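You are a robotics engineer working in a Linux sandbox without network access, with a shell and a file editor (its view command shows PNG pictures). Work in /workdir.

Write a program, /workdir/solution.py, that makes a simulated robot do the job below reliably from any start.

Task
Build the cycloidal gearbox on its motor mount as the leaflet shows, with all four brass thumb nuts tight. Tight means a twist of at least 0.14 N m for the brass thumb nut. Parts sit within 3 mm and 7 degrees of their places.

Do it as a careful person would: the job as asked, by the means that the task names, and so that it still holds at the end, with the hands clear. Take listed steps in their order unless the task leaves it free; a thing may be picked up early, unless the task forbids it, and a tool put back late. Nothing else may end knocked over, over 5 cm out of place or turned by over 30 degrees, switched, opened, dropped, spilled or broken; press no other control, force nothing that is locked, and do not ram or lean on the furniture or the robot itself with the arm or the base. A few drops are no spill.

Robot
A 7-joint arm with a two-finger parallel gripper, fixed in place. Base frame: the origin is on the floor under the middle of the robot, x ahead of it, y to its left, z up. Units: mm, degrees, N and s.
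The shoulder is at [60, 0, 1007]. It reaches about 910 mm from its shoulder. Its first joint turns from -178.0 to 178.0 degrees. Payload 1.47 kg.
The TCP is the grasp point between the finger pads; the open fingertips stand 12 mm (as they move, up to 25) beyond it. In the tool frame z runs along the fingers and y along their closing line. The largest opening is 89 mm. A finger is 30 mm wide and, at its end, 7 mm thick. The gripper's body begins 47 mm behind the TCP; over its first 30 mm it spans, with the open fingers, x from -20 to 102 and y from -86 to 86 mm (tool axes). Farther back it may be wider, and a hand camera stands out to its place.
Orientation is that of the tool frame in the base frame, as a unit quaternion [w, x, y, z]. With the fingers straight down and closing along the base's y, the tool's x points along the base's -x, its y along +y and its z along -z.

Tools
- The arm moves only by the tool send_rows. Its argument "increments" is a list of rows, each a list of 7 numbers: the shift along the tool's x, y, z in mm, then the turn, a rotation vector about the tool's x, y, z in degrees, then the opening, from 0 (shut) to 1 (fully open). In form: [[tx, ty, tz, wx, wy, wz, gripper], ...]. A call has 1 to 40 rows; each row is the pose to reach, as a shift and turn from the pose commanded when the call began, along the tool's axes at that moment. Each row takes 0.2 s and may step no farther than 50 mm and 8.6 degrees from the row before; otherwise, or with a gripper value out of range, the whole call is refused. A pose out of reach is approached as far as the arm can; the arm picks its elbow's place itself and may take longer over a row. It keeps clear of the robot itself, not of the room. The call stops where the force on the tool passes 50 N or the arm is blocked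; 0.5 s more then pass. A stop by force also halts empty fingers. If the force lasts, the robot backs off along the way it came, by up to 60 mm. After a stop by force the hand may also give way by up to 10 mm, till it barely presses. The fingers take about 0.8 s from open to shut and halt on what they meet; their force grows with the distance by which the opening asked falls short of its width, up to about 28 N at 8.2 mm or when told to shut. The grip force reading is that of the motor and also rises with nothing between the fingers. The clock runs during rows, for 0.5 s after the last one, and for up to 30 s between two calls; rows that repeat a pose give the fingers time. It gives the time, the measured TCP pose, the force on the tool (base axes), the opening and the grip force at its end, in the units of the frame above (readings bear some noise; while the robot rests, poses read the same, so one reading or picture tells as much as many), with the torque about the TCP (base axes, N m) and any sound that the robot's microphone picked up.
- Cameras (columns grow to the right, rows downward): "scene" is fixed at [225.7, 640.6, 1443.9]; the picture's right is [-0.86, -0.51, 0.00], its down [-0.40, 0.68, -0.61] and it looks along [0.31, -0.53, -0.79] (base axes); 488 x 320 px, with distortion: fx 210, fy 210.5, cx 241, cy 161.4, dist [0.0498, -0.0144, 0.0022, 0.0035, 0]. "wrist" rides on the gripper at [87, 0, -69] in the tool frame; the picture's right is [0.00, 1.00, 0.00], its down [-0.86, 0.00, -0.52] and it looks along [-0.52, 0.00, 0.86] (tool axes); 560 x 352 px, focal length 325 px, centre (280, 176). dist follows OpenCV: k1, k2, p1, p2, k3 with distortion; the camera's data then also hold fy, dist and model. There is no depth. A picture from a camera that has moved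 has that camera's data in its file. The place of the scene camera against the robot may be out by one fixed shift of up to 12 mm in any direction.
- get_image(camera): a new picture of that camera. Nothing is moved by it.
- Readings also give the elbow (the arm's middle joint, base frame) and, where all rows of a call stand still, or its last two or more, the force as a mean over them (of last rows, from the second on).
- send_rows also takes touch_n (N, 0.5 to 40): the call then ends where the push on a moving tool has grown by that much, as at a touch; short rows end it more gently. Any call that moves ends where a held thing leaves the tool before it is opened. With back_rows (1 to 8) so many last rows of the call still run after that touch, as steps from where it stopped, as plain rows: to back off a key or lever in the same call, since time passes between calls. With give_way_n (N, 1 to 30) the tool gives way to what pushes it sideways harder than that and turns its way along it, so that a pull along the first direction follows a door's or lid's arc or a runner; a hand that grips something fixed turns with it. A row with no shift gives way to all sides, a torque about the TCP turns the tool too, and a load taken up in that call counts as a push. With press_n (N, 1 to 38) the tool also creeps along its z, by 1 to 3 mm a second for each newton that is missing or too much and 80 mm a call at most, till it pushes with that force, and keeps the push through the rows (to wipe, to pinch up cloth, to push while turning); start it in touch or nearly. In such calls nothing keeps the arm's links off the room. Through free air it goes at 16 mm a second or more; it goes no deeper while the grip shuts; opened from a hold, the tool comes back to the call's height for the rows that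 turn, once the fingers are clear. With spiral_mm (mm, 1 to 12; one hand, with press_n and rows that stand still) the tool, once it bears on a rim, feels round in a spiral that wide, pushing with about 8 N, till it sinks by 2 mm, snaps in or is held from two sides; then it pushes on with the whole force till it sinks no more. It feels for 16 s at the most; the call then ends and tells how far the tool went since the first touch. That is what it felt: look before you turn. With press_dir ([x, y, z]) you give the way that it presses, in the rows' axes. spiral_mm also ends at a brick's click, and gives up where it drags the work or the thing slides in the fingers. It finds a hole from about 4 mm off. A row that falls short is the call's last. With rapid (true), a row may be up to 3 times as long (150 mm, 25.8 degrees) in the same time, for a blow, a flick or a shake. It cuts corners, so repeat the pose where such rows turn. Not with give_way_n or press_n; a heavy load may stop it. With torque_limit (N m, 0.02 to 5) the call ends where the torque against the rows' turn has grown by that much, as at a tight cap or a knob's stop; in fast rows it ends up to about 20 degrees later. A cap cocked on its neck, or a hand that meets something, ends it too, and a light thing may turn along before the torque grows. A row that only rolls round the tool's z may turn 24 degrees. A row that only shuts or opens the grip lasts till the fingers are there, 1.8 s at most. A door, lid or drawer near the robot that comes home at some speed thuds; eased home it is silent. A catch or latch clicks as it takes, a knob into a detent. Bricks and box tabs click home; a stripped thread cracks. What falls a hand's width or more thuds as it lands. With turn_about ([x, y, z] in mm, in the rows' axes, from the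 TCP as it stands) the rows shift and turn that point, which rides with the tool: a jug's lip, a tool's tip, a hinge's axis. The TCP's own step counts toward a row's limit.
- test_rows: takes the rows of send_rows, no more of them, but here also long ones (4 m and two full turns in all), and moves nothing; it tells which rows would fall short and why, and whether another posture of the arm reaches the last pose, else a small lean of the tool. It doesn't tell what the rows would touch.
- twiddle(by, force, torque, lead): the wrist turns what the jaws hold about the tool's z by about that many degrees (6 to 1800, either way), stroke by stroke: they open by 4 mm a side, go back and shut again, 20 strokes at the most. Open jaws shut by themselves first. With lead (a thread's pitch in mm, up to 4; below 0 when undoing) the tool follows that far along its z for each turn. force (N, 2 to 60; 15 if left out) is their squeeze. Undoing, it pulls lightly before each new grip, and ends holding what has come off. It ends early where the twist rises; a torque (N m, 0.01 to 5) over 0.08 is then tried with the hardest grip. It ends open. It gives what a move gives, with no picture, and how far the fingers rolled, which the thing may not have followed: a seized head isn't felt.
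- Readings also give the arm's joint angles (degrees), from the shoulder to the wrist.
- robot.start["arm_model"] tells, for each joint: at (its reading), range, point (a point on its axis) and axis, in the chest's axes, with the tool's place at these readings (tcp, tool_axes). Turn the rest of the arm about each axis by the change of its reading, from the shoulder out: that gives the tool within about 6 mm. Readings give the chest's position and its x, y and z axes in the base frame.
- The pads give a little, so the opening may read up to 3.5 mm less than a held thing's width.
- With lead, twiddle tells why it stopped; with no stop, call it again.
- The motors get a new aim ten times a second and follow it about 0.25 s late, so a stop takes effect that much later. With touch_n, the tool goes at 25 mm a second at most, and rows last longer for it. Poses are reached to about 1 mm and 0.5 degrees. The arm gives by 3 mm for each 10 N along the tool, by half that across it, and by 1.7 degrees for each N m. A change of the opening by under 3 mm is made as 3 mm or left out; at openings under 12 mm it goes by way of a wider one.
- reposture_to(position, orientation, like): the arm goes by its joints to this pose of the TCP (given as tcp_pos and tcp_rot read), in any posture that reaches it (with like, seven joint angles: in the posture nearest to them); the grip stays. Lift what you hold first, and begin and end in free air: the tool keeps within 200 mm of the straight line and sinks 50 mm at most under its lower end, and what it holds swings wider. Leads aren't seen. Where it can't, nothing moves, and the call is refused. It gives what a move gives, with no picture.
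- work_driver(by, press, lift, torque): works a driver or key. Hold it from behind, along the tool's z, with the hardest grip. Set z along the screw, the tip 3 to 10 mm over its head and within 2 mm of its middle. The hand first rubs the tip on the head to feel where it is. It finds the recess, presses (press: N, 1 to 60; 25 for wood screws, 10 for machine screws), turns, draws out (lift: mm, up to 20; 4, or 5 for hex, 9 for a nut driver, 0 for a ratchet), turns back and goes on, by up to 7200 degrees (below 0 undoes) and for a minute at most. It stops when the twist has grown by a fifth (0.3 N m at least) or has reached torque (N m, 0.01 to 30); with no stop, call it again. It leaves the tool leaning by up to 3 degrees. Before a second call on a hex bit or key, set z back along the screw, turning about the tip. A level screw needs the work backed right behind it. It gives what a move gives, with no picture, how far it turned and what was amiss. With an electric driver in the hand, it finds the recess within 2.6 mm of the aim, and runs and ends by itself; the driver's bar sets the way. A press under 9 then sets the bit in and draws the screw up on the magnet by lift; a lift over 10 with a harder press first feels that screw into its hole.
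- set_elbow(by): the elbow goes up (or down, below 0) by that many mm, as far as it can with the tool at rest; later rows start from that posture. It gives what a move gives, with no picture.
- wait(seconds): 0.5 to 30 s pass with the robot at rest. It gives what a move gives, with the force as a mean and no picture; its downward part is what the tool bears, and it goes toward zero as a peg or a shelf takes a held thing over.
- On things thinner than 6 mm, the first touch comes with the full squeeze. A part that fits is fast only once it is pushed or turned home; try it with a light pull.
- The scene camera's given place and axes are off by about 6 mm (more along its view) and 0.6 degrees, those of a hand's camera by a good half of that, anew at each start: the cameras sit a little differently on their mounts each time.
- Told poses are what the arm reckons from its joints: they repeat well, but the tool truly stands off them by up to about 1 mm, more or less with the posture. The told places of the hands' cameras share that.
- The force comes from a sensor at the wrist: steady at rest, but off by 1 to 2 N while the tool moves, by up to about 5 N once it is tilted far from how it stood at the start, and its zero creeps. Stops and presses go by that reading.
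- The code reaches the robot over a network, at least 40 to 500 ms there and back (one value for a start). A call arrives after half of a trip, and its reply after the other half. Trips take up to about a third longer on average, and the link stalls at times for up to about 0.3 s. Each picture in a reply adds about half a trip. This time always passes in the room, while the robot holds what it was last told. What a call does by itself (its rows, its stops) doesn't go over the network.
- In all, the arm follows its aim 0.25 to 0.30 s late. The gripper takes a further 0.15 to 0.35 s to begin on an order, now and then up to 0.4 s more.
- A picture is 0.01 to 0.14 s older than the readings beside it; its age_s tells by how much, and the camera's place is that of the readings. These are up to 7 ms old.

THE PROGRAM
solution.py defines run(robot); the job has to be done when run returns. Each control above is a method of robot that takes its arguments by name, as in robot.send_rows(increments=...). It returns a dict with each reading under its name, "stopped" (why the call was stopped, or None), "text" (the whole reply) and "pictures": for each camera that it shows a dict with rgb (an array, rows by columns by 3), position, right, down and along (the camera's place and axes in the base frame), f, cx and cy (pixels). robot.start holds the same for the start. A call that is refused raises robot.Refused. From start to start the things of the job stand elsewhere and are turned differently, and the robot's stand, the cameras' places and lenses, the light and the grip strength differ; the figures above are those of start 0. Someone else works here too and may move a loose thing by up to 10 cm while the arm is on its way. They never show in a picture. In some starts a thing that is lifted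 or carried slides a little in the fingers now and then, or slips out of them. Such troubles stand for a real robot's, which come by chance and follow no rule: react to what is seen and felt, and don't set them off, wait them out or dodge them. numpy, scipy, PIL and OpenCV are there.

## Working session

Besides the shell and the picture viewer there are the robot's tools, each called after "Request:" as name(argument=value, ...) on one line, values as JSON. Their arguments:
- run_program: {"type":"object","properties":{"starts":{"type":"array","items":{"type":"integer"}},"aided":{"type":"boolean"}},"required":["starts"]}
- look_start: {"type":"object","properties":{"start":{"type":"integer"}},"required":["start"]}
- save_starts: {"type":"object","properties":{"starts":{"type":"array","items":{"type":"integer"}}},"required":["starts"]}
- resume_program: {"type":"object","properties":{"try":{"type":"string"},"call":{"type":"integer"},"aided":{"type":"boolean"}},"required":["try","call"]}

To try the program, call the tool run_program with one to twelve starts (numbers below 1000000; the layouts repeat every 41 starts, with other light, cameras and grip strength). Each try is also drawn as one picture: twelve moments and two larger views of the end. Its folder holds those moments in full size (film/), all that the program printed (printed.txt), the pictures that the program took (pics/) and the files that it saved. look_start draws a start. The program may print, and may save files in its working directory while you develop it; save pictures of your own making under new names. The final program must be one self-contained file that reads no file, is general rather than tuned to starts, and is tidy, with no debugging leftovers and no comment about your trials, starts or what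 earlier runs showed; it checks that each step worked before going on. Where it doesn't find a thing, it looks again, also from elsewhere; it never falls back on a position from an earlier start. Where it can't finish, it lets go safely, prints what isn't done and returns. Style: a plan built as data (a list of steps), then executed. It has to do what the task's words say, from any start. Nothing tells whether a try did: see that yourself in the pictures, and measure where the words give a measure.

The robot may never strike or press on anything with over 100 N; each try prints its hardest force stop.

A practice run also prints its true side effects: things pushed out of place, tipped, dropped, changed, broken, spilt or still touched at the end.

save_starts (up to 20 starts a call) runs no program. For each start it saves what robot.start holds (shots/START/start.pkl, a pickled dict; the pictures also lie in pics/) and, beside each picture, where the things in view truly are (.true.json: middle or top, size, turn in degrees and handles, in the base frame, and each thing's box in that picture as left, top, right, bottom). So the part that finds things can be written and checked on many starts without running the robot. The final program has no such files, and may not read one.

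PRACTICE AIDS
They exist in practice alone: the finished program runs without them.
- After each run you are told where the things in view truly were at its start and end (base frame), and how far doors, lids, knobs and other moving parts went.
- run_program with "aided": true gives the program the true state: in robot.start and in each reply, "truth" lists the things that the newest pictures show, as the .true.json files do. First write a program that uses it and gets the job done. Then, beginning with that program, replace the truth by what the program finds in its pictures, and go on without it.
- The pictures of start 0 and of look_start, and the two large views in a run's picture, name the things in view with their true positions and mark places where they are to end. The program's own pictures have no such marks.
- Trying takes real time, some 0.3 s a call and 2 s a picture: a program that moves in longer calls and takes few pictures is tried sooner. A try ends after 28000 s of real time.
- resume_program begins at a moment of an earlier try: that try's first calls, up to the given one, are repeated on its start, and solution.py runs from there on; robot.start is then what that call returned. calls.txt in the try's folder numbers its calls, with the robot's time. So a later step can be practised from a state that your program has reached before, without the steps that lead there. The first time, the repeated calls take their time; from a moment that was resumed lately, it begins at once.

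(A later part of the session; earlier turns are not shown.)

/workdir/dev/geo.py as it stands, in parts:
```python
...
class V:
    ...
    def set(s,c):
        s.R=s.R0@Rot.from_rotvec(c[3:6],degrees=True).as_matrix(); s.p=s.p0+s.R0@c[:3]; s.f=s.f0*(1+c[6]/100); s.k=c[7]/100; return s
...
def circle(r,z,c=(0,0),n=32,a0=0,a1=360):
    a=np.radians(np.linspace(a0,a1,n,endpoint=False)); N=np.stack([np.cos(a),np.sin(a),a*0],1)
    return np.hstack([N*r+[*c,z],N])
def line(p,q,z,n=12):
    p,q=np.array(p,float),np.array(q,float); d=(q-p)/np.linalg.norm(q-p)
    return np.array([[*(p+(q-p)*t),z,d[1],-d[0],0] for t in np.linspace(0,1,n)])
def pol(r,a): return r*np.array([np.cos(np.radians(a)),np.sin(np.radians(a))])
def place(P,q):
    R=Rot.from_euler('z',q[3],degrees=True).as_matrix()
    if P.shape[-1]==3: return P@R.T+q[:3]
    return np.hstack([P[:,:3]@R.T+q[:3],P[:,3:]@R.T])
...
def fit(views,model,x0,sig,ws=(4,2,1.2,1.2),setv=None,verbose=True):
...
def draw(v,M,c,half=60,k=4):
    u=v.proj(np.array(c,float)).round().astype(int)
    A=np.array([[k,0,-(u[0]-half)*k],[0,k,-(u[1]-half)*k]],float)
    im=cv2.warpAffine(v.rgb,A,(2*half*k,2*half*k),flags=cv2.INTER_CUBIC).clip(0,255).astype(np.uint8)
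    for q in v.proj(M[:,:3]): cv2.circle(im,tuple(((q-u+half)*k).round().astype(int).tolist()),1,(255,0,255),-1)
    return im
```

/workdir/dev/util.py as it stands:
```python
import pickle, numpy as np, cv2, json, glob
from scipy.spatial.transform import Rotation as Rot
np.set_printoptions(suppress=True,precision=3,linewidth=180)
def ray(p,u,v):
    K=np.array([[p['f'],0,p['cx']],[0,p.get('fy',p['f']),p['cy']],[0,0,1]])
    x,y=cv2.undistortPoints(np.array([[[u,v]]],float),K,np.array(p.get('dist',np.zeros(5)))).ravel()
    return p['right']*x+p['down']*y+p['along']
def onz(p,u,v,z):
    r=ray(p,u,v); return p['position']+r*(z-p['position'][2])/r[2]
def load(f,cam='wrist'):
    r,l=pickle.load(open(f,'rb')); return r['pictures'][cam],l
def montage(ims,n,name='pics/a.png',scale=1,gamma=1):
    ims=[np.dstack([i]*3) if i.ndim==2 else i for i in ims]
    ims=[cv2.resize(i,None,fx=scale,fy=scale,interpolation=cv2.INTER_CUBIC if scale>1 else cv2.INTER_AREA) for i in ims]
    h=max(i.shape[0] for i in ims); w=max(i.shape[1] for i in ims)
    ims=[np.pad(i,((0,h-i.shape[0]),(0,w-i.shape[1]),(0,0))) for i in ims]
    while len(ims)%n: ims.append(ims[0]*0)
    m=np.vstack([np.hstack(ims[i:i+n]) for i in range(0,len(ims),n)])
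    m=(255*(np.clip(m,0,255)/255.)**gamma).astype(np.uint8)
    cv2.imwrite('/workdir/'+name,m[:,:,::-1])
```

View /workdir/pics/a.png

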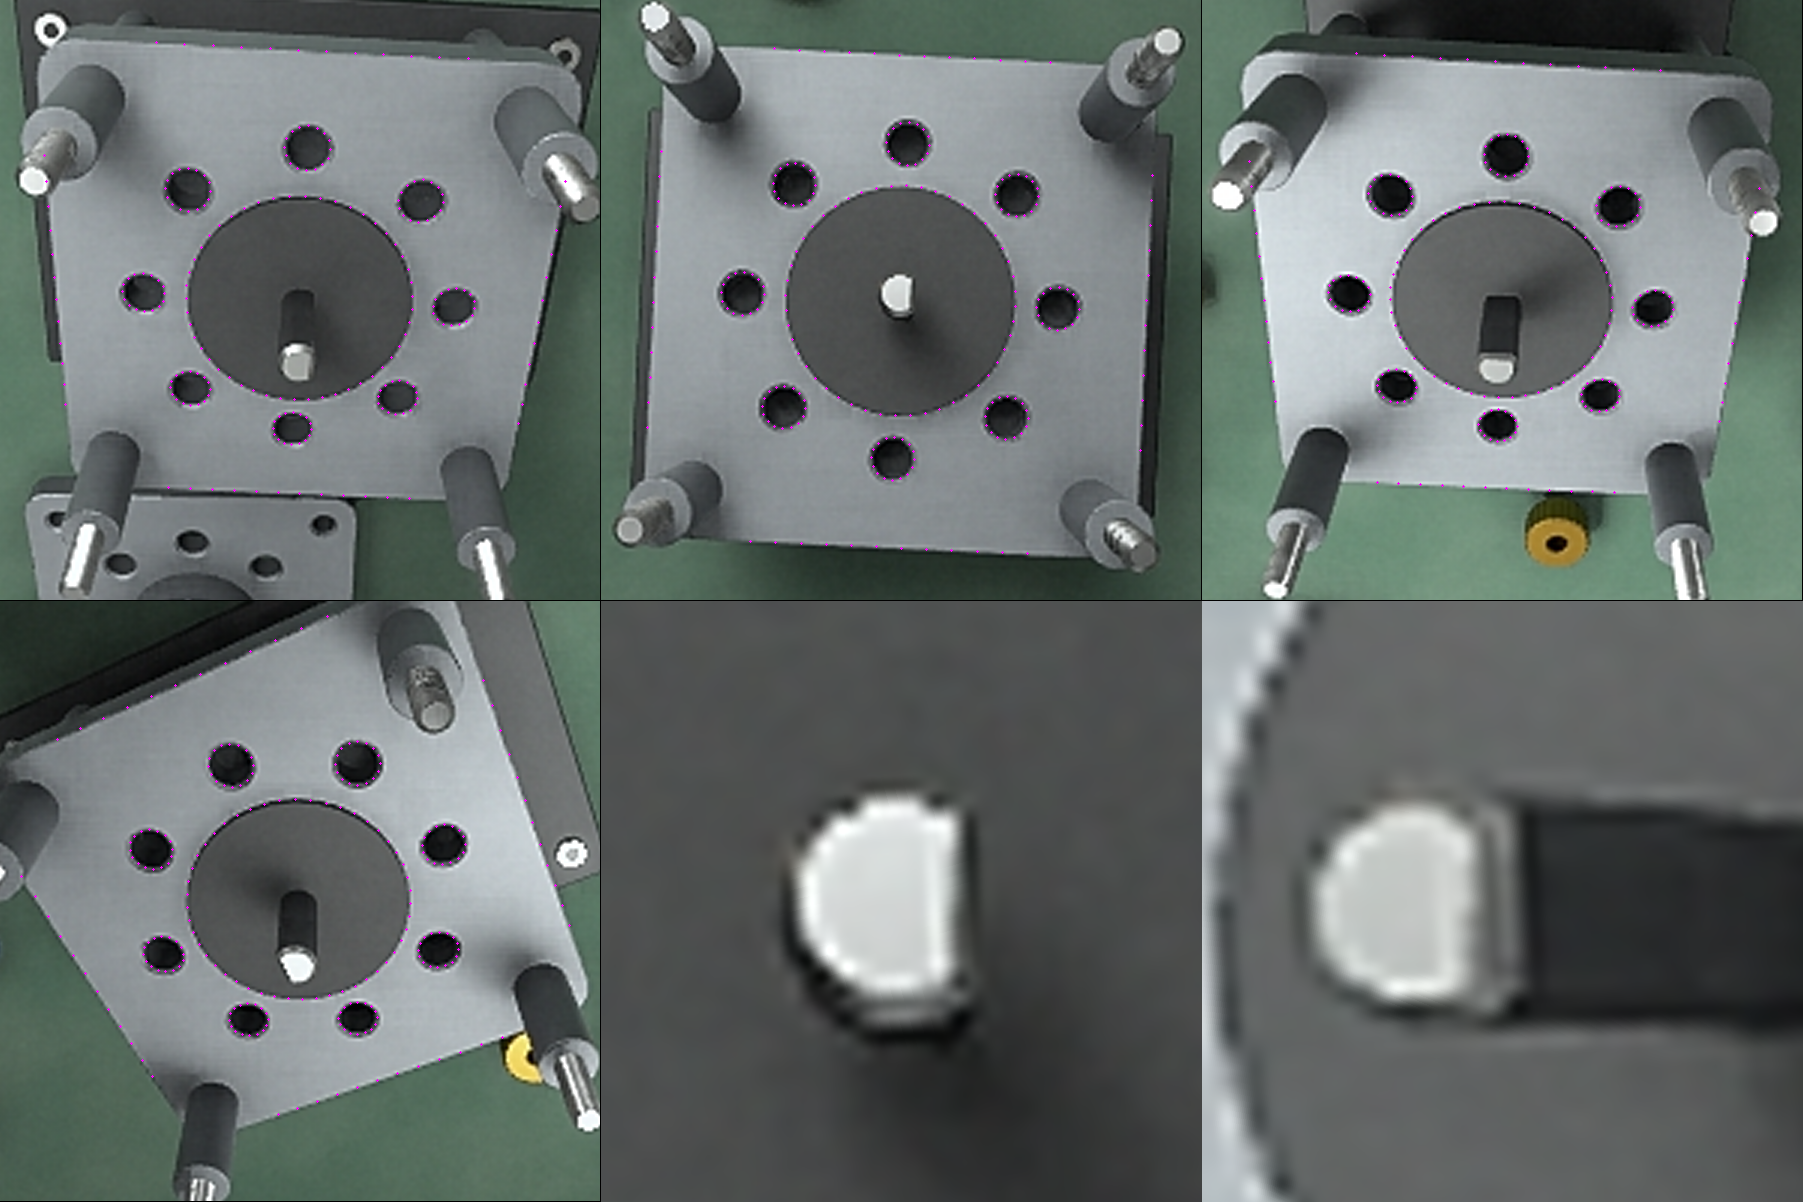

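```bash
cd /workdir && cat > dev/m2.py <<'E'
from geo import *
D='runs/006_start26/'
cal=np.array([2.451,3.828,0.692,0.644,0.026,-0.498,1.716,-1.662]); mp=np.array([344.367,415.905,799.353,-44.408])
def L(*ns): return [V(load(D+n+'.pkl')[0]).set(cal) for n in ns]
vs=L('m0','m1','m2','m3'); ims=[]
def so(x): return place(np.vstack([circle(x[0],x[1],pol(x[2]*2**.5,45+90*k),24) for k in range(4)]),mp)
for z in (27,30): x=fit(vs,so,[6,z,40],[2,5,2],ws=(2,1.2,1.2)); print('standoff',x)
for z in (46,49): x2=fit(vs,so,[2.3,z,40],[2,5,2],ws=(1.5,1,.6)); print('stud',x2)
def dee(r,fl,z,c=(0,0)):
    a=np.degrees(np.arccos(fl/r)); h=np.sqrt(r*r-fl*fl)*.7
    M=np.vstack([circle(r,z,n=24,a0=a+15,a1=360-a-5),line((fl,-h),(fl,h),z,8)]); M[:,:2]+=c; return M
def sh(x): return place(dee(*x[:3]),mp+[0,0,0,x[3]])
x3=fit(vs,sh,[3.1,1.7,23,0],[1,1,3,9],ws=(1,.6,.6)); print('shaft',x3)
ims.append(draw(vs[2],np.vstack([so(x),so(x2),sh(x3)]),mp[:3],110,2))
def cam(x): return place(np.vstack([circle(x[4],0),dee(x[5],x[6],0,(x[7],0))]),x[:4])
v=L('red0','red1'); x=fit(v,cam,[600,383,749,-173,7.7,4.6,3,-1.6],[3,3,2,9,1,1,1,1],ws=(2,1,.6)); print('red',x); ims.append(draw(v[0],cam(x),x[:3],27,8))
v=L('blue0'); x=fit(v,cam,[420,343,749,71,7.7,4.6,3,1.6],[3,3,.2,9,1,1,1,1],ws=(2,1,.6)); print('blue',x)
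def ring(x): return place(np.vstack([circle(x[3],0),circle(x[4],0)]),[*x[:3],0])
v=L('bush0','bush1'); x=fit(v,ring,[445,172,749,11.7,8.7],[3,3,2,1,1],ws=(1.5,1,.6)); print('bush',x); ims.append(draw(v[0],ring(x),x[:3],36,6))
v=L('nut0','nut1'); x=fit(v,ring,[477,347,754,9.5,3.8],[3,3,2,1,1],ws=(1.5,1,.6)); print('nut',x); ims.append(draw(v[0],ring(x),x[:3],36,6))
def disc(x):
    a=np.linspace(0,2*np.pi,112,endpoint=False); r=x[7]+x[8]*np.cos(7*a)+x[9]*np.cos(14*a)+x[10]*np.cos(21*a)
    P=np.stack([r*np.cos(a),r*np.sin(a),0*a],1); T=np.roll(P,-1,0)-np.roll(P,1,0); N=np.cross(T,[0,0,1]); N/=np.linalg.norm(N,axis=1)[:,None]
    return place(np.vstack([np.hstack([P,N]),circle(x[4],0)]+[circle(x[5],0,pol(x[6],360/7*k+x[11]),16) for k in range(7)]),x[:4])
v=L('orange0','orange1'); x=fit(v,disc,[546,235,749,-102,12.5,4.5,19,28,-1.6,0,0,0],[3,3,2,9,1,1,1,1,1,1,1,3],ws=(2,1.5,1,.6)); print('orange',x); ims.append(draw(v[0],disc(x),x[:3],73,3))
v=L('teal0','teal1'); x=fit(v,disc,[371,144,749,-7,12.5,4.5,19,28,1.6,0,0,0],[3,3,2,9,1,1,1,1,1,1,1,3],ws=(2,1.5,1,.6)); print('teal',x); ims.append(draw(v[0],disc(x),x[:3],73,3))
def cover(x):
    return place(np.vstack([circle(x[4],0,pol(x[5],45*k),16) for k in range(8)]+[circle(x[6],0,pol(x[7]*2**.5,45+90*k),16) for k in range(4)]+[circle(x[8],x[10]),circle(x[9],x[10])]+[place(line((x[11],-40),(x[11],40),0),[0,0,0,90*k]) for k in range(4)]),x[:4])
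v=L('cover0','cover1'); x=fit(v,cover,[225,334,748,47,4.8,32,3.8,40,20,12.5,16,50],[3,3,2,9,1,1,1,1,1,1,2,1],ws=(2,1.5,1,.6)); print('cover',x); ims.append(draw(v[0],cover(x),x[:3],110,2))
def fl(x): return place(np.vstack([circle(x[3],0),circle(x[4],x[5],a0=-90,a1=190)]),[*x[:3],0])
v=L('flange0','flange1'); 
for u in v: u.rgb*=2.5
x=fit(v,fl,[369,571,792,11,25,-28],[1,1,.5,1,1,3],ws=(2,1.5,1,.6)); print('flange',x)
ims.append(draw(v[1],np.vstack([fl(x),place(np.vstack([circle(2.5,-52,pol(19,360/7*k),8) for k in range(7)]),[*x[:3],-53])]),x[:3]-[0,0,25],73,3))
montage(ims,4)
E
python3 dev/m2.py
```

```text
n 380 mad 0.409
standoff [ 5.938 28.906 39.979]
n 380 mad 0.396
standoff [ 5.957 28.947 39.983]
n 364 mad 0.352
stud [ 2.091 46.026 39.977]
n 345 mad 0.29
stud [ 2.02  46.254 40.026]
n 120 mad 0.19
shaft [ 3.338  1.99  24.729  0.908]
n 136 mad 0.198
red [ 599.641  383.739  749.597 -171.163    7.607    4.565    3.462   -1.79 ]
n 71 mad 0.114
blue [419.737 342.312 748.999  72.662   6.662   4.271   3.338   2.919]
n 133 mad 0.204
bush [445.149 172.671 749.695  11.515   8.826]
n 133 mad 0.2
nut [476.588 348.068 754.343   9.185   3.675]
n 523 mad 0.18
orange [ 545.672  234.249  748.602 -101.765   12.216    4.265   19.04    27.844   -1.793   -0.187    0.011   -0.125]
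n 409 mad 0.235
teal [371.571 144.205 748.909  -5.974  12.271   5.115  20.992  27.937  -1.561  -0.001   0.15   -0.34 ]
n 614 mad 0.185
cover [225.32  334.235 749.055  47.473   4.53   31.939   3.32   39.988  20.439  12.553  14.667  50.044]
n 129 mad 0.244
flange [369.247 571.689 791.908  11.814  24.967 -28.456]/workdir/dev/m2.py:10: RuntimeWarning: invalid value encountered in arccos
  a=np.degrees(np.arccos(fl/r)); h=np.sqrt(r*r-fl*fl)*.7
/workdir/dev/m2.py:10: RuntimeWarning: invalid value encountered in sqrt
  a=np.degrees(np.arccos(fl/r)); h=np.sqrt(r*r-fl*fl)*.7
```

View /workdir/pics/a.png

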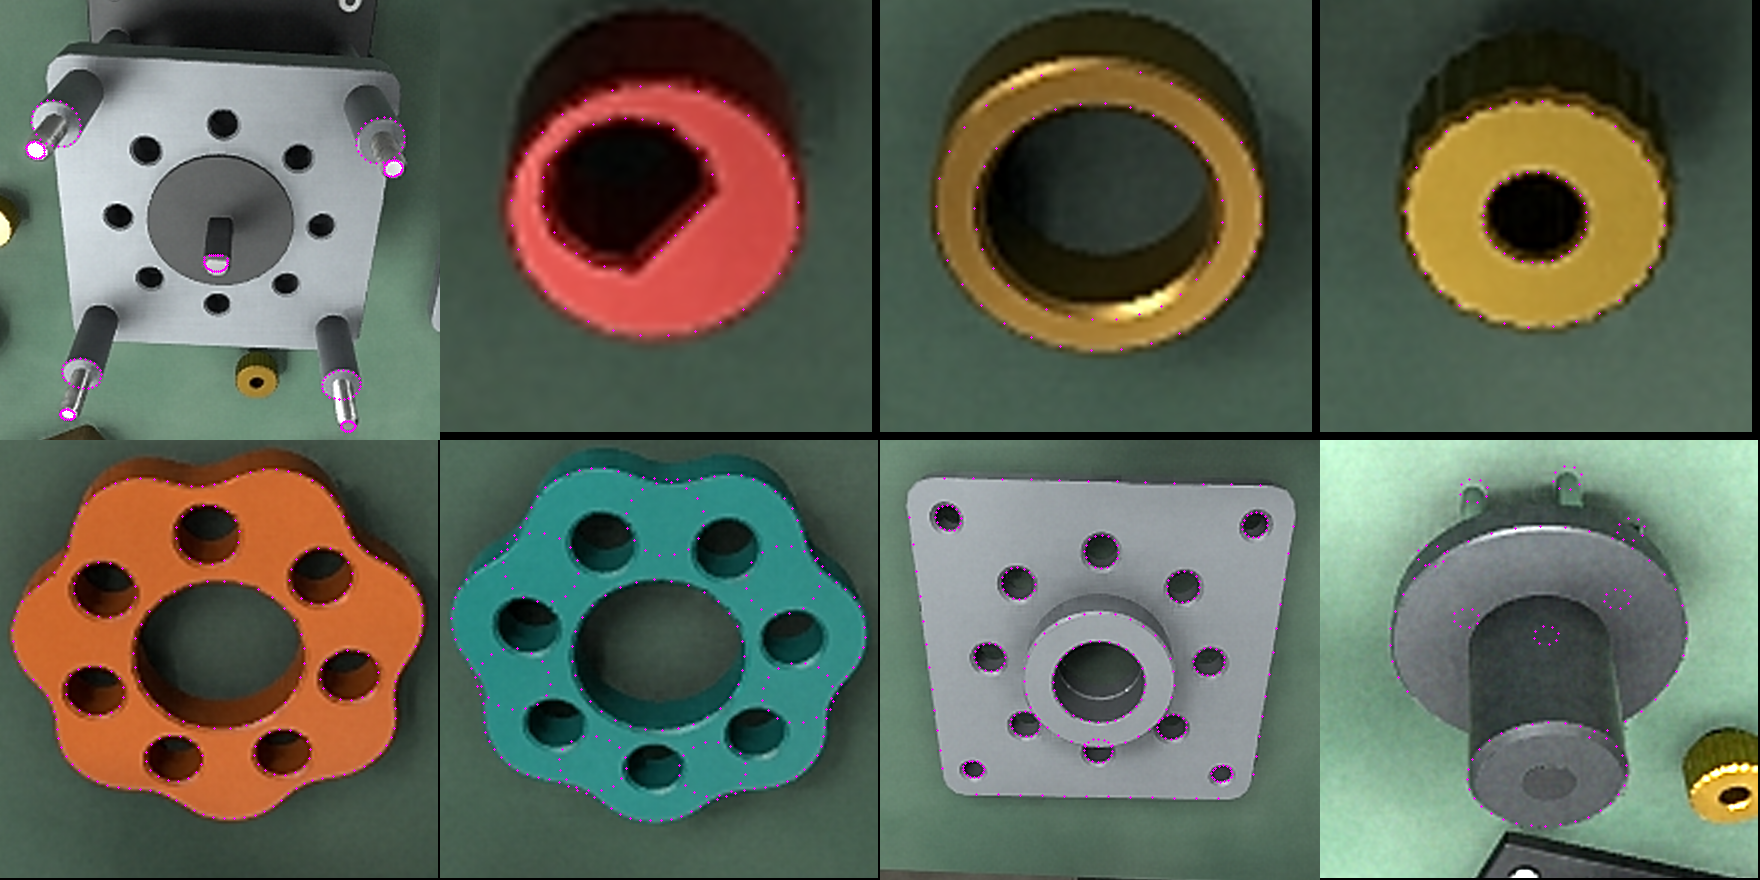

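```bash
mkdir -p /workdir/src && cd /workdir && cat > src/10_shapes.py <<'E'
"""Builds the cycloidal gearbox on its motor mount. Units: mm, degrees, N."""
from dataclasses import dataclass, field

import cv2
import numpy as np
from scipy.ndimage import gaussian_filter1d, maximum_filter
from scipy.optimize import least_squares
from scipy.spatial.transform import Rotation


class Trouble(Exception):
    """A step did not work; the message says what was seen or felt."""


# ---------------------------------------------------------------- geometry
# The pose of an upright thing is [x, y, z of its foot, yaw]. An outline is an
# array of rows [point, normal]; the normal points away from the face it bounds.

UP = np.array([0.0, 0.0, 1.0])


def polar(radius, angle, z=0.0):
    return np.array([radius * np.cos(np.radians(angle)), radius * np.sin(np.radians(angle)), z])


def heading(vector):
    return float(np.degrees(np.arctan2(vector[1], vector[0])))


def wrap(angle, period=360.0):
    return (angle + period / 2) % period - period / 2


def apart(a, b):
    """Distance as seen from above."""
    return float(np.hypot(a[0] - b[0], a[1] - b[1]))


def spin(angle):
    c, s, _ = polar(1, angle)
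    return np.array([[c, -s, 0], [s, c, 0], [0, 0, 1]])


def placed(rows, pose):
    """Points, or an outline, taken from a thing's own frame to the base frame."""
    rows, turn = np.asarray(rows, float), spin(pose[3]).T
    points = rows[..., :3] @ turn + pose[:3]
    return points if rows.shape[-1] == 3 else np.hstack([points, rows[:, 3:] @ turn])


def rim(radius, centre, count=40, start=0.0, end=360.0):
    angles = start + (np.arange(count) + 0.5) * (end - start) / count
    return np.array([[*(polar(radius, a) + centre), *polar(1, a)] for a in angles])


def hollow(outline):
    return outline * [1, 1, 1, -1, -1, -1]


def holes(number, circle, radius, z, first=0.0):
    return np.vstack([hollow(rim(radius, polar(circle, first + 360 * k / number, z), 14))
                      for k in range(number)])


def side(distance, half, z, angle=0.0, count=16):
    rows = [[distance, y, z, 1, 0, 0] for y in np.linspace(-half, half, count)]
    return placed(rows, [0, 0, 0, angle])


def dee(radius, flat, x, z):
    """A circle round (x, 0) with a flat toward +x."""
    cut = np.degrees(np.arccos(flat / radius))
    return np.vstack([rim(radius, [x, 0, z], 24, cut + 8, 352 - cut),
                      side(x + flat, 0.75 * polar(radius, cut)[1], z, count=12)])


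def lobes(valley, z):
    a = np.linspace(0, 2 * np.pi, 98, endpoint=False)
    radius = 27.85 - 1.8 * np.cos(7 * a) - 0.19 * np.cos(14 * a)
    points = np.stack([radius * np.cos(a), radius * np.sin(a), np.full_like(a, z)], 1)
    normals = np.cross(np.roll(points, -1, 0) - np.roll(points, 1, 0), UP)
    normals /= np.linalg.norm(normals, axis=1, keepdims=True)
    return placed(np.hstack([points, normals]), [0, 0, 0, valley])


# ---------------------------------------------------------------- the kit

BENCH_Z = 740.0          # height of the bench top
PLATE = 60.0             # heights on the mount, from its foot
WASHER = PLATE + 1.8
SHAFT_TOP = PLATE + 24.7
POST_TOP = PLATE + 29.0
STUD_TOP = PLATE + 46.3
THROW = 1.8              # eccentricity of the cams
PIN_CIRCLE = 32.0
STUD_CIRCLE = 40.0 * 2 ** 0.5


@dataclass(eq=False)
class Kind:
    name: str
    outline: np.ndarray   # edges of its upper faces, the main face first
    shade: tuple          # mix of R, G, B in which those faces stand out bright
    hues: tuple           # range of the main face's hue, None for grey
    period: float         # turn after which it looks the same, 0 if round
    half: tuple           # half length, half width and corner radius from above
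    height: float
    width: float = 0.0    # between the fingers
    tips: float = 0.0     # height of the fingertips over its foot, when gripped

    @property
    def face(self):
        return self.outline[np.abs(self.outline[:, 2] - self.outline[0, 2]) < 2.5]


def cam_outline(offset):
    return np.vstack([rim(7.6, 9 * UP), hollow(dee(4.6, 3.4, offset, 9))])


def ring_outline(outer, inner, z):
    return np.vstack([rim(outer, z * UP), hollow(rim(inner, z * UP, 28))])


def disc_outline(valley):
    return np.vstack([lobes(valley, 9), holes(7, 19, 4.3, 9), hollow(rim(12.3, 9 * UP))])


def square(half, z):
    return np.vstack([side(50, half, z, 90 * k) for k in range(4)])


RED_CAM = Kind("red cam", cam_outline(-THROW), (1, -0.3, 0), (-20, 12), 360, (8, 8, 8), 9, 16, 2)
BLUE_CAM = Kind("blue cam", cam_outline(THROW), (0, -0.3, 1), (200, 250), 360, (8, 8, 8), 9, 16, 2)
BUSH = Kind("bronze bush", ring_outline(11.5, 8.8, 9), (1, 0, -0.3), (18, 65), 0,
            (12, 12, 12), 9, 24, 2)
NUT = Kind("thumb nut", ring_outline(9.3, 3.7, 14), (1, 0, -0.3), (28, 70), 0,
           (10, 10, 10), 14, 20, 3.5)
ORANGE_DISC = Kind("orange disc", disc_outline(0), (1, 0, -0.3), (8, 34), 360 / 7,
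                   (30, 30, 30), 9, 56.6, 2)
TEAL_DISC = Kind("teal disc", disc_outline(180), (-0.8, 0.3, 1), (160, 195), 360 / 7,
                 (30, 30, 30), 9, 56.6, 2)
FLANGE = Kind("output flange", np.vstack([rim(25, 23.5 * UP, 60), rim(11.6, 52 * UP)]),
              (0.9, -2.0, 1.6), None, 360 / 7, (25, 25, 25), 52, 24, 32)
COVER = Kind("cover", np.vstack([square(40, 9), holes(8, PIN_CIRCLE, 4.6, 9),
                                 holes(4, STUD_CIRCLE, 3.4, 9, 45), ring_outline(20.4, 12.6, 23.7)]),
             (0.6, -0.3, 0.7), None, 90, (50, 50, 6), 24, 41, 11.5)
PIN = Kind("ring pin", rim(3.0, 46 * UP, 20), (-0.3, 0, 1), None, 0, (4, 4, 4), 46, 8, 33)
RACK = Kind("pin rack", np.vstack([side(61, 25, 19, a, 12) for a in (0, 180)]
                                  + [side(32, 54, 19, a, 24) for a in (90, 270)]),
            (1.3, -0.5, -0.2), (15, 50), 180, (62, 33, 4), 20)
MOUNT = Kind("motor mount", np.vstack([square(27, PLATE), holes(8, PIN_CIRCLE, 4.3, PLATE),
                                       hollow(rim(23, WASHER * UP, 48))]),
             (0.6, -0.3, 0.7), None, 90, (50, 50, 6), STUD_TOP)
SHAFT_END = dee(3.2, 2.0, 0, SHAFT_TOP)


E
cat > src/20_vision.py <<'E'
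# ---------------------------------------------------------------- seeing

CAMERA_AT = np.array([87.0, 0.0, -69.0])                       # in the tool frame
CAMERA_AXES = np.array([[0, 1, 0], [-0.8562, 0, -0.5167], [-0.5167, 0, 0.8562]]).T
MAT_COLOUR = np.array([0.76, 1.0, 0.84])
# What may be amiss with the hand camera: shift, turn, focal length (%), distortion (%).
LENS_SPREAD = np.array([3.0, 3.0, 3.0, 0.5, 0.5, 0.5, 1.5, 2.0])


def tip_reach(width):
    """How far the fingertips stand beyond the TCP at an opening."""
    return float(np.sqrt(55 ** 2 - (width / 2 - 9) ** 2) - 29.9)


def greenness(rgb):
    return np.log((rgb[..., 1] + 4) / (0.7 * rgb[..., 0] + 0.3 * rgb[..., 2] + 4))


class View:
    """A picture with its camera. Pixels that show the fingers are left out."""

    def __init__(self, picture, lens=np.zeros(8), width=None):
        self.rgb = np.asarray(picture["rgb"], np.float32)
        axes = np.array([picture["right"], picture["down"], picture["along"]], float).T
        self.told = np.array(picture["position"], float), Rotation.from_matrix(axes).as_matrix(), picture["f"]
        self.middle = np.array([picture["cx"], picture["cy"]]) - 0.5
        self.correct(lens)
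        self.clear = np.zeros(self.rgb.shape[:2], np.float32)
        self.clear[2:-2, 2:-2] = 1
        if width is not None:
            tool = self.told[1] @ CAMERA_AXES.T
            for way in (-1, 1):
                finger = [[x, way * (width / 2 + y), tip_reach(width) - back]
                          for x in (-15, 15) for y, back in ((1, 0), (8, 0), (1, 60), (22, 60))]
                self.hide((np.array(finger) - CAMERA_AT) @ tool.T + self.told[0])

    def correct(self, lens):
        place, axes, focal = self.told
        self.place = place + axes @ lens[:3]
        self.axes = axes @ Rotation.from_rotvec(lens[3:6], degrees=True).as_matrix()
        self.focal, self.bulge = focal * (1 + lens[6] / 100), lens[7] / 100

    def hide(self, points):
        """Leaves out what lies behind the hull of these points."""
        cv2.fillConvexPoly(self.clear, cv2.convexHull(self.project(points).round().astype(np.int32)), 0)

    def project(self, points):
        local = (points - self.place) @ self.axes
        flat = np.clip(local[..., :2] / np.maximum(local[..., 2:], 1.0), -2, 2)
        return flat * self.focal * (1 + self.bulge * (flat ** 2).sum(-1, keepdims=True)) + self.middle

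    def sample(self, image, points, smooth=cv2.INTER_LINEAR):
        pixels = self.project(points if points.ndim == 3 else points[None]).astype(np.float32)
        values = cv2.remap(image, pixels[..., 0], pixels[..., 1], smooth)
        return values if points.ndim == 3 else values[0]

    def shows(self, points):
        return self.sample(self.clear, points) > 0.99

    def shaded(self, shade):
        return self.rgb @ np.array(shade, np.float32)

    def colour(self, points):
        """Hue and saturation at these points, with the green mat as the white balance."""
        pixels = self.rgb[::4, ::4].reshape(-1, 3)
        mat = pixels[(greenness(pixels) > 0.12) & (pixels[:, 1] > 35)]
        gain = MAT_COLOUR / np.median(mat, 0) if len(mat) > 200 else np.ones(3) / 128
        rgb = np.median(self.sample(self.rgb, points), 0) * gain
        hue, saturation, _ = cv2.cvtColor(np.float32([[rgb]]), cv2.COLOR_RGB2HSV)[0, 0]
        return float(hue), float(saturation)


def level_grid(centre, span, step, z):
    ticks = np.arange(-round(span / step), round(span / step) + 1) * step
    x, y = np.meshgrid(ticks + centre[0], ticks + centre[1])
    return np.stack([x, y, np.full_like(x, z)], -1)


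def match(view, kind, near, span, step, yaws=None):
    """Slides a kind's outline over the picture; gives (score, pose), the best first."""
    face = kind.face
    size = np.hypot(face[:, 0], face[:, 1]).max()
    if yaws is None:
        yaws = np.arange(0, kind.period, min(20, np.degrees(1.5 * step / size))) if kind.period else [0]
    grid = level_grid(near, span + size + 2 * step, step, near[2] + face[0, 2])
    image = cv2.GaussianBlur(view.sample(view.shaded(kind.shade), grid), (0, 0), 0.8)
    slope_y, slope_x = np.gradient(image)
    seen = cv2.erode(view.shows(grid).astype(np.float32), np.ones((5, 5)))
    weight = seen / (np.hypot(slope_x, slope_y) + 4.0)
    reach = int(size / step) + 2
    best, best_yaw = np.full(image.shape, -1.0), np.zeros(image.shape)
    for yaw in yaws:
        rows = placed(face, [0, 0, 0, yaw])
        column, line = (np.round(rows[:, :2] / step).astype(int) + reach).T
        score = 0
        for slope, normal in ((slope_x, rows[:, 3]), (slope_y, rows[:, 4])):
            kernel = np.zeros((2 * reach + 1,) * 2, np.float32)
            np.add.at(kernel, (line, column), -normal / len(rows))
            score = score + cv2.filter2D(slope * weight, -1, kernel, borderType=cv2.BORDER_CONSTANT)
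        best_yaw[score > best] = yaw
        best = np.maximum(best, score)
    inside = np.abs(grid[..., :2] - near[:2]).max(-1) <= span
    peaks = np.argwhere((best == maximum_filter(best, reach)) & (best > 0.2) & inside)
    found = [(best[i, j], np.array([*grid[i, j, :2], near[2], best_yaw[i, j]])) for i, j in peaks]
    return sorted(found, key=lambda hit: -hit[0])


def has_colour(view, kind, pose):
    rows = placed(kind.face, pose)
    points = rows[:, :3] - (1.2 if kind.half[0] < 15 else 2.0) * rows[:, 3:]
    points = points[view.shows(points)]
    if len(points) < len(rows) / 3:
        return False
    hue, saturation = view.colour(points)
    if kind.hues is None:
        return saturation < 0.3 and not (90 < hue < 170 and saturation > 0.15)
    return (hue - kind.hues[0]) % 360 <= kind.hues[1] - kind.hues[0] and saturation > 0.15


def find_edges(view, image, rows, window):
    """For each outline point: the pixel where the face ends, the edge's normal, and if it is there."""
    step = min(0.1, window / 10) if window < 2.5 else window / 25
    offsets = np.arange(-window - 3 * step, window + 3.5 * step, step)
    lines = rows[:, None, :3] + rows[:, None, 3:] * offsets[None, :, None]
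    fall = -gaussian_filter1d(view.sample(image, lines, cv2.INTER_CUBIC), 0.2 / step, 1, order=1) / step
    at = fall.argmax(1)
    points = rows[:, :3] + rows[:, 3:] * offsets[at][:, None]
    pixel_size = np.linalg.norm(points - view.place, axis=1) / view.focal
    there = (at > 2) & (at < len(offsets) - 3) & (fall.max(1) * pixel_size > 4) & view.shows(points)
    pixels = view.project(points)
    along = view.project(points + 0.1 * np.cross(UP, rows[:, 3:])) - pixels
    along /= np.linalg.norm(along, axis=1, keepdims=True) + 1e-9
    return pixels, along[:, ::-1] * [1, -1], there


def fit(views, shade, model, guess, spread, windows=(2.0, 1.0, 0.8)):
    """Adjusts the numbers of a model till its outline lies on the edges in the views.

    Gives the numbers and the share of the outline in view that lies on an edge."""
    guess, spread = np.array(guess, float), np.array(spread, float)
    images = [view.shaded(shade) for view in views]
    change = np.zeros(len(guess))
    for window in windows:
        rows = model(guess + change * spread)
        edges = [find_edges(view, image, rows, window) for view, image in zip(views, images)]

        def misses(trial):
            points = model(guess + trial * spread)[:, :3]
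            return np.concatenate([((view.project(points) - pixels) * normals).sum(1)[there]
                                   for view, (pixels, normals, there) in zip(views, edges)])

        def softened(trial):
            miss, scale = misses(trial), max(0.4, window / 2)
            return np.concatenate([np.sign(miss) * scale * np.sqrt(np.log1p((miss / scale) ** 2)), trial])

        change = least_squares(softened, change, max_nfev=15).x
    on_edge = (np.abs(misses(change)) < 1.0).sum()
    in_view = sum(view.shows(rows[:, :3]).sum() for view in views)
    return guess + change * spread, on_edge / max(in_view, len(rows) * len(views) / 2)


def refine(views, kind, pose, rise=0.01, windows=(2.0, 1.0, 0.8)):
    """Fits the pose of a thing; rise is how unsure its height is."""
    return fit(views, kind.shade, lambda trial: placed(kind.outline, trial), pose,
               [5, 5, rise, 20 if kind.period else 0.01], windows)


def spot(view, kind, near, span, step, least=0.4):
    """The things of a kind that a view shows round a place, as (score, pose), the best first."""
    return [(score, pose) for score, pose in match(view, kind, np.asarray(near, float), span, step)[:12]
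            if score > least and has_colour(view, kind, pose)]


def mat_bearing(picture):
    """In which direction the green mat lies from the shoulder."""
    view = View(picture)
    grid = level_grid(SHOULDER, 800, 8, BENCH_Z)
    rgb = cv2.GaussianBlur(view.sample(view.rgb, grid), (0, 0), 1.5)
    usable = view.shows(grid) & (np.linalg.norm(grid[..., :2] - SHOULDER[:2], axis=-1) < 800)
    green = greenness(rgb)
    mat = usable & (green > np.mean(np.percentile(green[usable], [20, 95])))
    count, labels, sizes, _ = cv2.connectedComponentsWithStats(mat.astype(np.uint8))
    if count < 2:
        return 0.0
    return heading(grid[labels == 1 + sizes[1:, cv2.CC_STAT_AREA].argmax()].mean(0) - SHOULDER)


def calibrate(views, mount):
    """Finds the hand camera's errors and the mount's pose from views all round the mount."""
    def model(numbers):
        for view in views:
            view.correct(numbers[:8])
        return placed(MOUNT.outline, numbers[8:])

    targets = []
    for view in views:
        hits = match(view, MOUNT, mount, 14, 0.8, mount[3] + np.arange(-4, 5, 2))
        if not hits:
            raise Trouble("the mount is missing in a close view")
        pose, _ = refine([view], MOUNT, hits[0][1], 8, (3.0, 1.5, 1.0))
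        targets.append(view.project(placed(MOUNT.outline, pose)[::8, :3]))
    guess, spread = np.r_[np.zeros(8), mount], np.r_[LENS_SPREAD, 20, 20, 0.15, 10]

    def misses(change):
        points = model(guess + change * spread)[::8, :3]
        return np.concatenate([(view.project(points) - target).ravel()
                               for view, target in zip(views, targets)] + [change])

    rough = guess + least_squares(misses, np.zeros(12), loss="soft_l1").x * spread
    numbers, share = fit(views, MOUNT.shade, model, rough, spread, (1.2, 1.0))
    if share < 0.6:
        raise Trouble("the close views of the mount do not agree")
    return numbers[:8], numbers[8:]


E
cat > src/30_arm.py <<'E'
# ---------------------------------------------------------------- moving
# The tool's attitude is a yaw, the heading in which its camera looks, and a tilt,
# which swings the fingers toward that heading. Yaws are not wrapped: they follow joint 7.

SHOULDER = np.array([60.0, 0.0, 1007.0])
FULL_OPENING = 88.8
WRIST_REACH = 632.0


def attitude(yaw, tilt=0.0):
    return Rotation.from_euler("ZY", [yaw, 180 - tilt], degrees=True).as_matrix()


def easy_yaw(point):
    """The yaw at which joint 7 stands in the middle of its range."""
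    return heading(np.asarray(point)[:2] - SHOULDER[:2]) + 180


def in_reach(point, yaw, tilt):
    along = attitude(yaw, tilt)[:, 2]
    flange = point - 246.8 * along - SHOULDER
    outward = flange - (flange @ along) * along
    wrist = flange - 76 * outward / np.linalg.norm(outward)
    return 175 < np.linalg.norm(wrist) < WRIST_REACH and abs(yaw - easy_yaw(point)) < 168


class Hand:
    """The arm and its gripper, with their latest readings."""

    def __init__(self, robot):
        self.robot = robot
        self.lens = np.zeros(8)
        self.note(robot.start)
        self.opening = self.width

    def note(self, reply):
        w, x, y, z = reply["tcp_rot"]
        self.at = np.array(reply["tcp_pos"], float)
        self.axes = Rotation.from_quat([x, y, z, w]).as_matrix()
        self.width, self.joints = reply["width"], reply["joint angles"]
        self.force = np.array(reply["contact_force"], float)
        by_joint = easy_yaw(self.at) - self.joints[6]
        self.yaw = by_joint + wrap(heading(self.axes[:, 1]) - 90 - by_joint)
        self.tilt = float(np.degrees(np.arcsin(-self.axes[2, 0])))
        return reply

    def send(self, rows, **options):
        grip = float(np.clip(self.opening / FULL_OPENING, 0, 1))
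        return self.note(self.robot.send_rows(increments=[[*map(float, row), grip] for row in rows], **options))

    def row(self, point, axes):
        turn = Rotation.from_matrix(self.axes.T @ axes).as_rotvec(degrees=True)
        return np.r_[self.axes.T @ (point - self.at), turn]

    def move(self, point, yaw=None, tilt=None, rest=0, **options):
        """Goes straight to a pose, easing in and out, and rests there for some rows."""
        goal = np.r_[point, self.yaw if yaw is None else yaw, self.tilt if tilt is None else tilt]
        while True:
            start = np.r_[self.at, self.yaw, self.tilt]
            way = goal - start
            length = max(np.linalg.norm(way[:3]) / 45, np.linalg.norm(way[3:]) / 8, 1e-6)
            if length <= 20:
                break
            halfway = start + way / 2
            self.move(halfway[:3], *halfway[3:])
        ease = [step for step in (0.07, 0.4) if 3 * step < length]
        margin = max(ease, default=0)
        marks = np.linspace(margin, length - margin, int(np.ceil(length - 2 * margin)) + 1)[1:]
        marks = [*ease[1:], *marks, *[length - step for step in ([0] + ease)[-2::-1]]]
        poses = [start + way * mark / length for mark in marks]
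        rows = [self.row(pose[:3], attitude(*pose[3:])) for pose in poses]
        reply = self.send(rows + rows[-1:] * rest, **options)
        if "touch_n" in options and reply["stopped"]:
            return False
        if reply["stopped"] or np.linalg.norm(self.at - goal[:3]) > 5 or abs(self.yaw - goal[3]) > 3:
            raise Trouble(f"the arm did not get to {goal.round()}: {reply['stopped'] or 'out of reach'}")
        return True

    def rise(self, z):
        if self.at[2] < z - 3:
            self.move([*self.at[:2], z])

    def square_up(self, point, yaw, tilt=0.0):
        """Goes to a pose in free air by the joints, ending with the elbow on top."""
        x, y, z, w = Rotation.from_matrix(attitude(yaw, tilt)).as_quat()
        like = [easy_yaw(point) - 180, 10, 0, 100, 0, 70, easy_yaw(point) - yaw]
        self.note(self.robot.reposture_to(position=[*map(float, point)], like=[*map(float, like)],
                                          orientation=[*map(float, (w, x, y, z))]))

    def grip(self, opening):
        self.opening = opening
        self.send([np.zeros(6)])

    def look(self):
        return View(self.robot.get_image(camera="wrist")["pictures"]["wrist"], self.lens, self.width)

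    def look_at(self, target, distance, yaw, tilt, pixel=(0, 0)):
        """Takes a picture that shows the target so many pixels off its middle."""
        self.move(viewpoint(target, distance, yaw, tilt, pixel), yaw, tilt, rest=3)
        return self.look()


def viewpoint(target, distance, yaw, tilt, pixel=(0, 0)):
    ray = CAMERA_AXES @ np.r_[pixel, 325.0]
    return np.asarray(target[:3]) - attitude(yaw, tilt) @ (CAMERA_AT + distance * ray / np.linalg.norm(ray))


E
cat > dev/rec.py <<'E'


# ---- dev wrapper
import pickle as _pk, time as _tm, traceback as _tb
class _Rec:
    def __init__(s, robot):
        s._r=robot; s.start=robot.start; s.Refused=robot.Refused; s.log=[('start',{},s._slim(robot.start))]; s.n=0
    def _slim(s,r):
        r=dict(r)
        if r.get('pictures'):
            r['pictures']={c:{**p,'rgb':cv2.imencode('.png',np.asarray(p['rgb']))[1]} for c,p in r['pictures'].items()}
        return r
    def __getattr__(s,name):
        def call(**kw):
            try: r=getattr(s._r,name)(**kw)
            except s.Refused as e:
                s.log.append((name,kw,{'refused':str(e)})); dbg('REFUSED',name,e); raise
            s.n+=1; s.log.append((name,kw,s._slim(r)))
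            if name!='get_image' and 'tcp_pos' in r:
                o={k:v for k,v in kw.items() if k not in('increments','position','orientation','like')}
                _LOG.append(f"   #{s.n} {name[:4]} t{r['time_s']} {r['tcp_pos']} F{r['contact_force']} Mz{r['moment'][2]} w{r['width']} j3={r['joint angles'][2]} j7={r['joint angles'][6]} {o or ''} {(r['stopped'] or '')[:200]}")
            return r
        return call
_LOG=[]; _R=None
def dbg(*a):
    _LOG.append(f"@{_R.n if _R else 0} "+' '.join(str(np.round(x,2)) if isinstance(x,(np.ndarray,float,np.floating)) else str(x) for x in a))
np.set_printoptions(suppress=True,linewidth=200)
_run=run
def run(robot):
    global _R
    _R=_Rec(robot); t=_tm.time(); c=_tm.process_time()
    try: _run(_R)
    except Exception: print(_tb.format_exc()[-900:]); dbg(_tb.format_exc())
    finally:
        _pk.dump(_R.log,open('rec.pkl','wb')); open('log.txt','w').write('\n'.join(_LOG)+'\n')
        print('real s',round(_tm.time()-t),'cpu',round(_tm.process_time()-c))
E
cat > dev/t_survey.py <<'E'
def run(robot):
    h=Hand(robot)
    b=mat_bearing(robot.start['pictures']['scene'])
    aim=SHOULDER*[1,1,0]+polar(550,b,BENCH_Z)
    h.rise(1100)
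    h.square_up(viewpoint(aim,460,easy_yaw(aim),-25),easy_yaw(aim),-25)
    v=h.look_at(aim,450,easy_yaw(aim),-25)
    hits=spot(v,MOUNT,aim,330,2.0,0.3); dbg(b,hits)
    m,sh=refine([v],MOUNT,hits[0][1],0.01,(4.,2.)); dbg(m,sh)
    c=m[:3]+PLATE*UP; e=easy_yaw(c); vs=[]
    for roll,tilt,d,px in [(0,-28,190,(0,0)),(0,0,260,(150,-60)),(0,0,260,(-150,-60)),(-120,0,200,(0,0)),(-60,0,180,(0,-60)),(120,0,200,(0,0)),(60,0,230,(0,70)),(0,0,200,(0,0))]:
        vs.append(h.look_at(c,d,e+roll,tilt,px))
    h.lens,m=calibrate(vs,m); print(np.round(h.lens,2),np.round(m,2),round(hits[0][0],2),[round(x[0],2) for x in hits[1:]])
    m[3]=e+90+wrap(m[3]-e-90,90)
    h.rise(1000)
    for u,w in [(-200,-110),(-200,70),(0,150),(230,70),(230,-110)]:
        aim=placed([u,w,0],m); r=apart(aim,SHOULDER)
        h.look_at(aim,420,easy_yaw(aim),float(np.interp(r,[350,550,800],[-15,-28,-45])))
E
cat src/10*.py src/20*.py src/30*.py dev/t_survey.py dev/rec.py > solution.py; cp solution.py dev/sol.py; python3 - <<'E'
import sys; sys.path.insert(0,'dev')
from util import *
import sol as S,time
for s in range(0,40):
    d=pickle.load(open(f'shots/{s}/start.pkl','rb')); b=S.mat_bearing(d['pictures']['scene'])
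    t=time.time(); v=S.View(d['pictures']['wrist'],width=88.8); h=S.spot(v,S.MOUNT,S.polar(550,b,740)+[60,0,0],330,2.,.25)
    print(s,round(b),[(round(a,2),round(S.heading(p[:3]-S.SHOULDER)),round(S.apart(p,S.SHOULDER)),round(p[3])) for a,p in h],end='; ')
print(time.time()-t)
for a in [(0,-28,190,(0,0)),(0,0,260,(150,-60)),(-120,0,200,(0,0)),(-60,0,180,(0,-60)),(60,0,230,(0,70))]: print(S.viewpoint([0,0,800],a[2],0,a[1],a[3]))
E
```

```text
0 39 [(np.float64(0.64), 39, 595, 45), (np.float64(0.25), 65, 548, 48)]; 1 46 [(np.float64(0.27), 6, 691, 39)]; 2 -10 []; 3 -17 []; 4 42 [(np.float64(0.82), 44, 545, 42), (np.float64(0.28), 56, 787, 42)]; 5 47 []; 6 33 [(np.float64(0.67), 33, 558, 42)]; 7 33 [(np.float64(0.63), 35, 655, 45), (np.float64(0.34), 36, 483, 57)]; 8 48 [(np.float64(0.78), 50, 502, 45)]; 9 35 [(np.float64(0.74), 39, 543, 45), (np.float64(0.26), 61, 564, 48)]; 10 35 [(np.float64(0.8), 35, 601, 45), (np.float64(0.27), 47, 812, 45)]; 11 43 [(np.float64(0.77), 44, 495, 45), (np.float64(0.26), 76, 472, 73)]; 12 -23 [(np.float64(0.82), -19, 452, 0), (np.float64(0.31), 12, 332, 18), (np.float64(0.28), 8, 623, 85)]; 13 -13 [(np.float64(0.47), -15, 592, 0)]; 14 37 [(np.float64(0.83), 38, 492, 45)]; 15 48 [(np.float64(0.74), 50, 490, 45)]; 16 -30 [(np.float64(0.46), -25, 471, 3)]; 17 37 [(np.float64(0.66), 40, 594, 45)]; 18 -17 [(np.float64(0.92), -19, 452, 0), (np.float64(0.29), -15, 725, 76), (np.float64(0.26), -8, 781, 82), (np.float64(0.26), -21, 859, 88), (np.float64(0.26), -22, 793, 21), (np.float64(0.26), -5, 723, 30)]; 19 -14 [(np.float64(0.82), -13, 437, 88), (np.float64(0.29), 21, 359, 48), (np.float64(0.25), -5, 764, 54)]; 20 27 []; 21 36 [(np.float64(0.81), 39, 547, 45)]; 22 4 [(np.float64(0.82), -2, 545, 0)]; 23 32 [(np.float64(0.76), 34, 601, 45)]; 24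 31 [(np.float64(0.75), 33, 500, 45)]; 25 30 [(np.float64(0.77), 27, 521, 45), (np.float64(0.36), 55, 364, 3), (np.float64(0.25), 41, 688, 42)]; 26 53 []; 27 43 [(np.float64(0.36), 45, 540, 42), (np.float64(0.25), 72, 420, 54)]; 28 40 [(np.float64(0.71), 38, 495, 45), (np.float64(0.27), 48, 471, 67)]; 29 -3 [(np.float64(0.81), 0, 473, 0), (np.float64(0.28), 8, 768, 70)]; 30 34 [(np.float64(0.32), 51, 440, 12)]; 31 2 [(np.float64(0.82), 7, 477, 0), (np.float64(0.29), 17, 680, 0)]; 32 -13 [(np.float64(0.76), -13, 445, 0), (np.float64(0.25), -6, 462, 85)]; 33 38 [(np.float64(0.85), 39, 598, 42), (np.float64(0.29), 53, 504, 54)]; 34 33 [(np.float64(0.86), 34, 549, 45)]; 35 -11 [(np.float64(0.84), -6, 430, 0)]; 36 34 [(np.float64(0.77), 34, 554, 45), (np.float64(0.27), 54, 472, 6)]; 37 44 []; 38 48 []; 39 75 [(np.float64(0.86), 76, 608, 0)]; 0.48380231857299805
[ 34.114   0.    887.953]
[   3.505 -107.453  952.545]
[-16.337   0.    902.235]
[ 23.521   0.    899.435]
[-70.636   0.    898.484]
```

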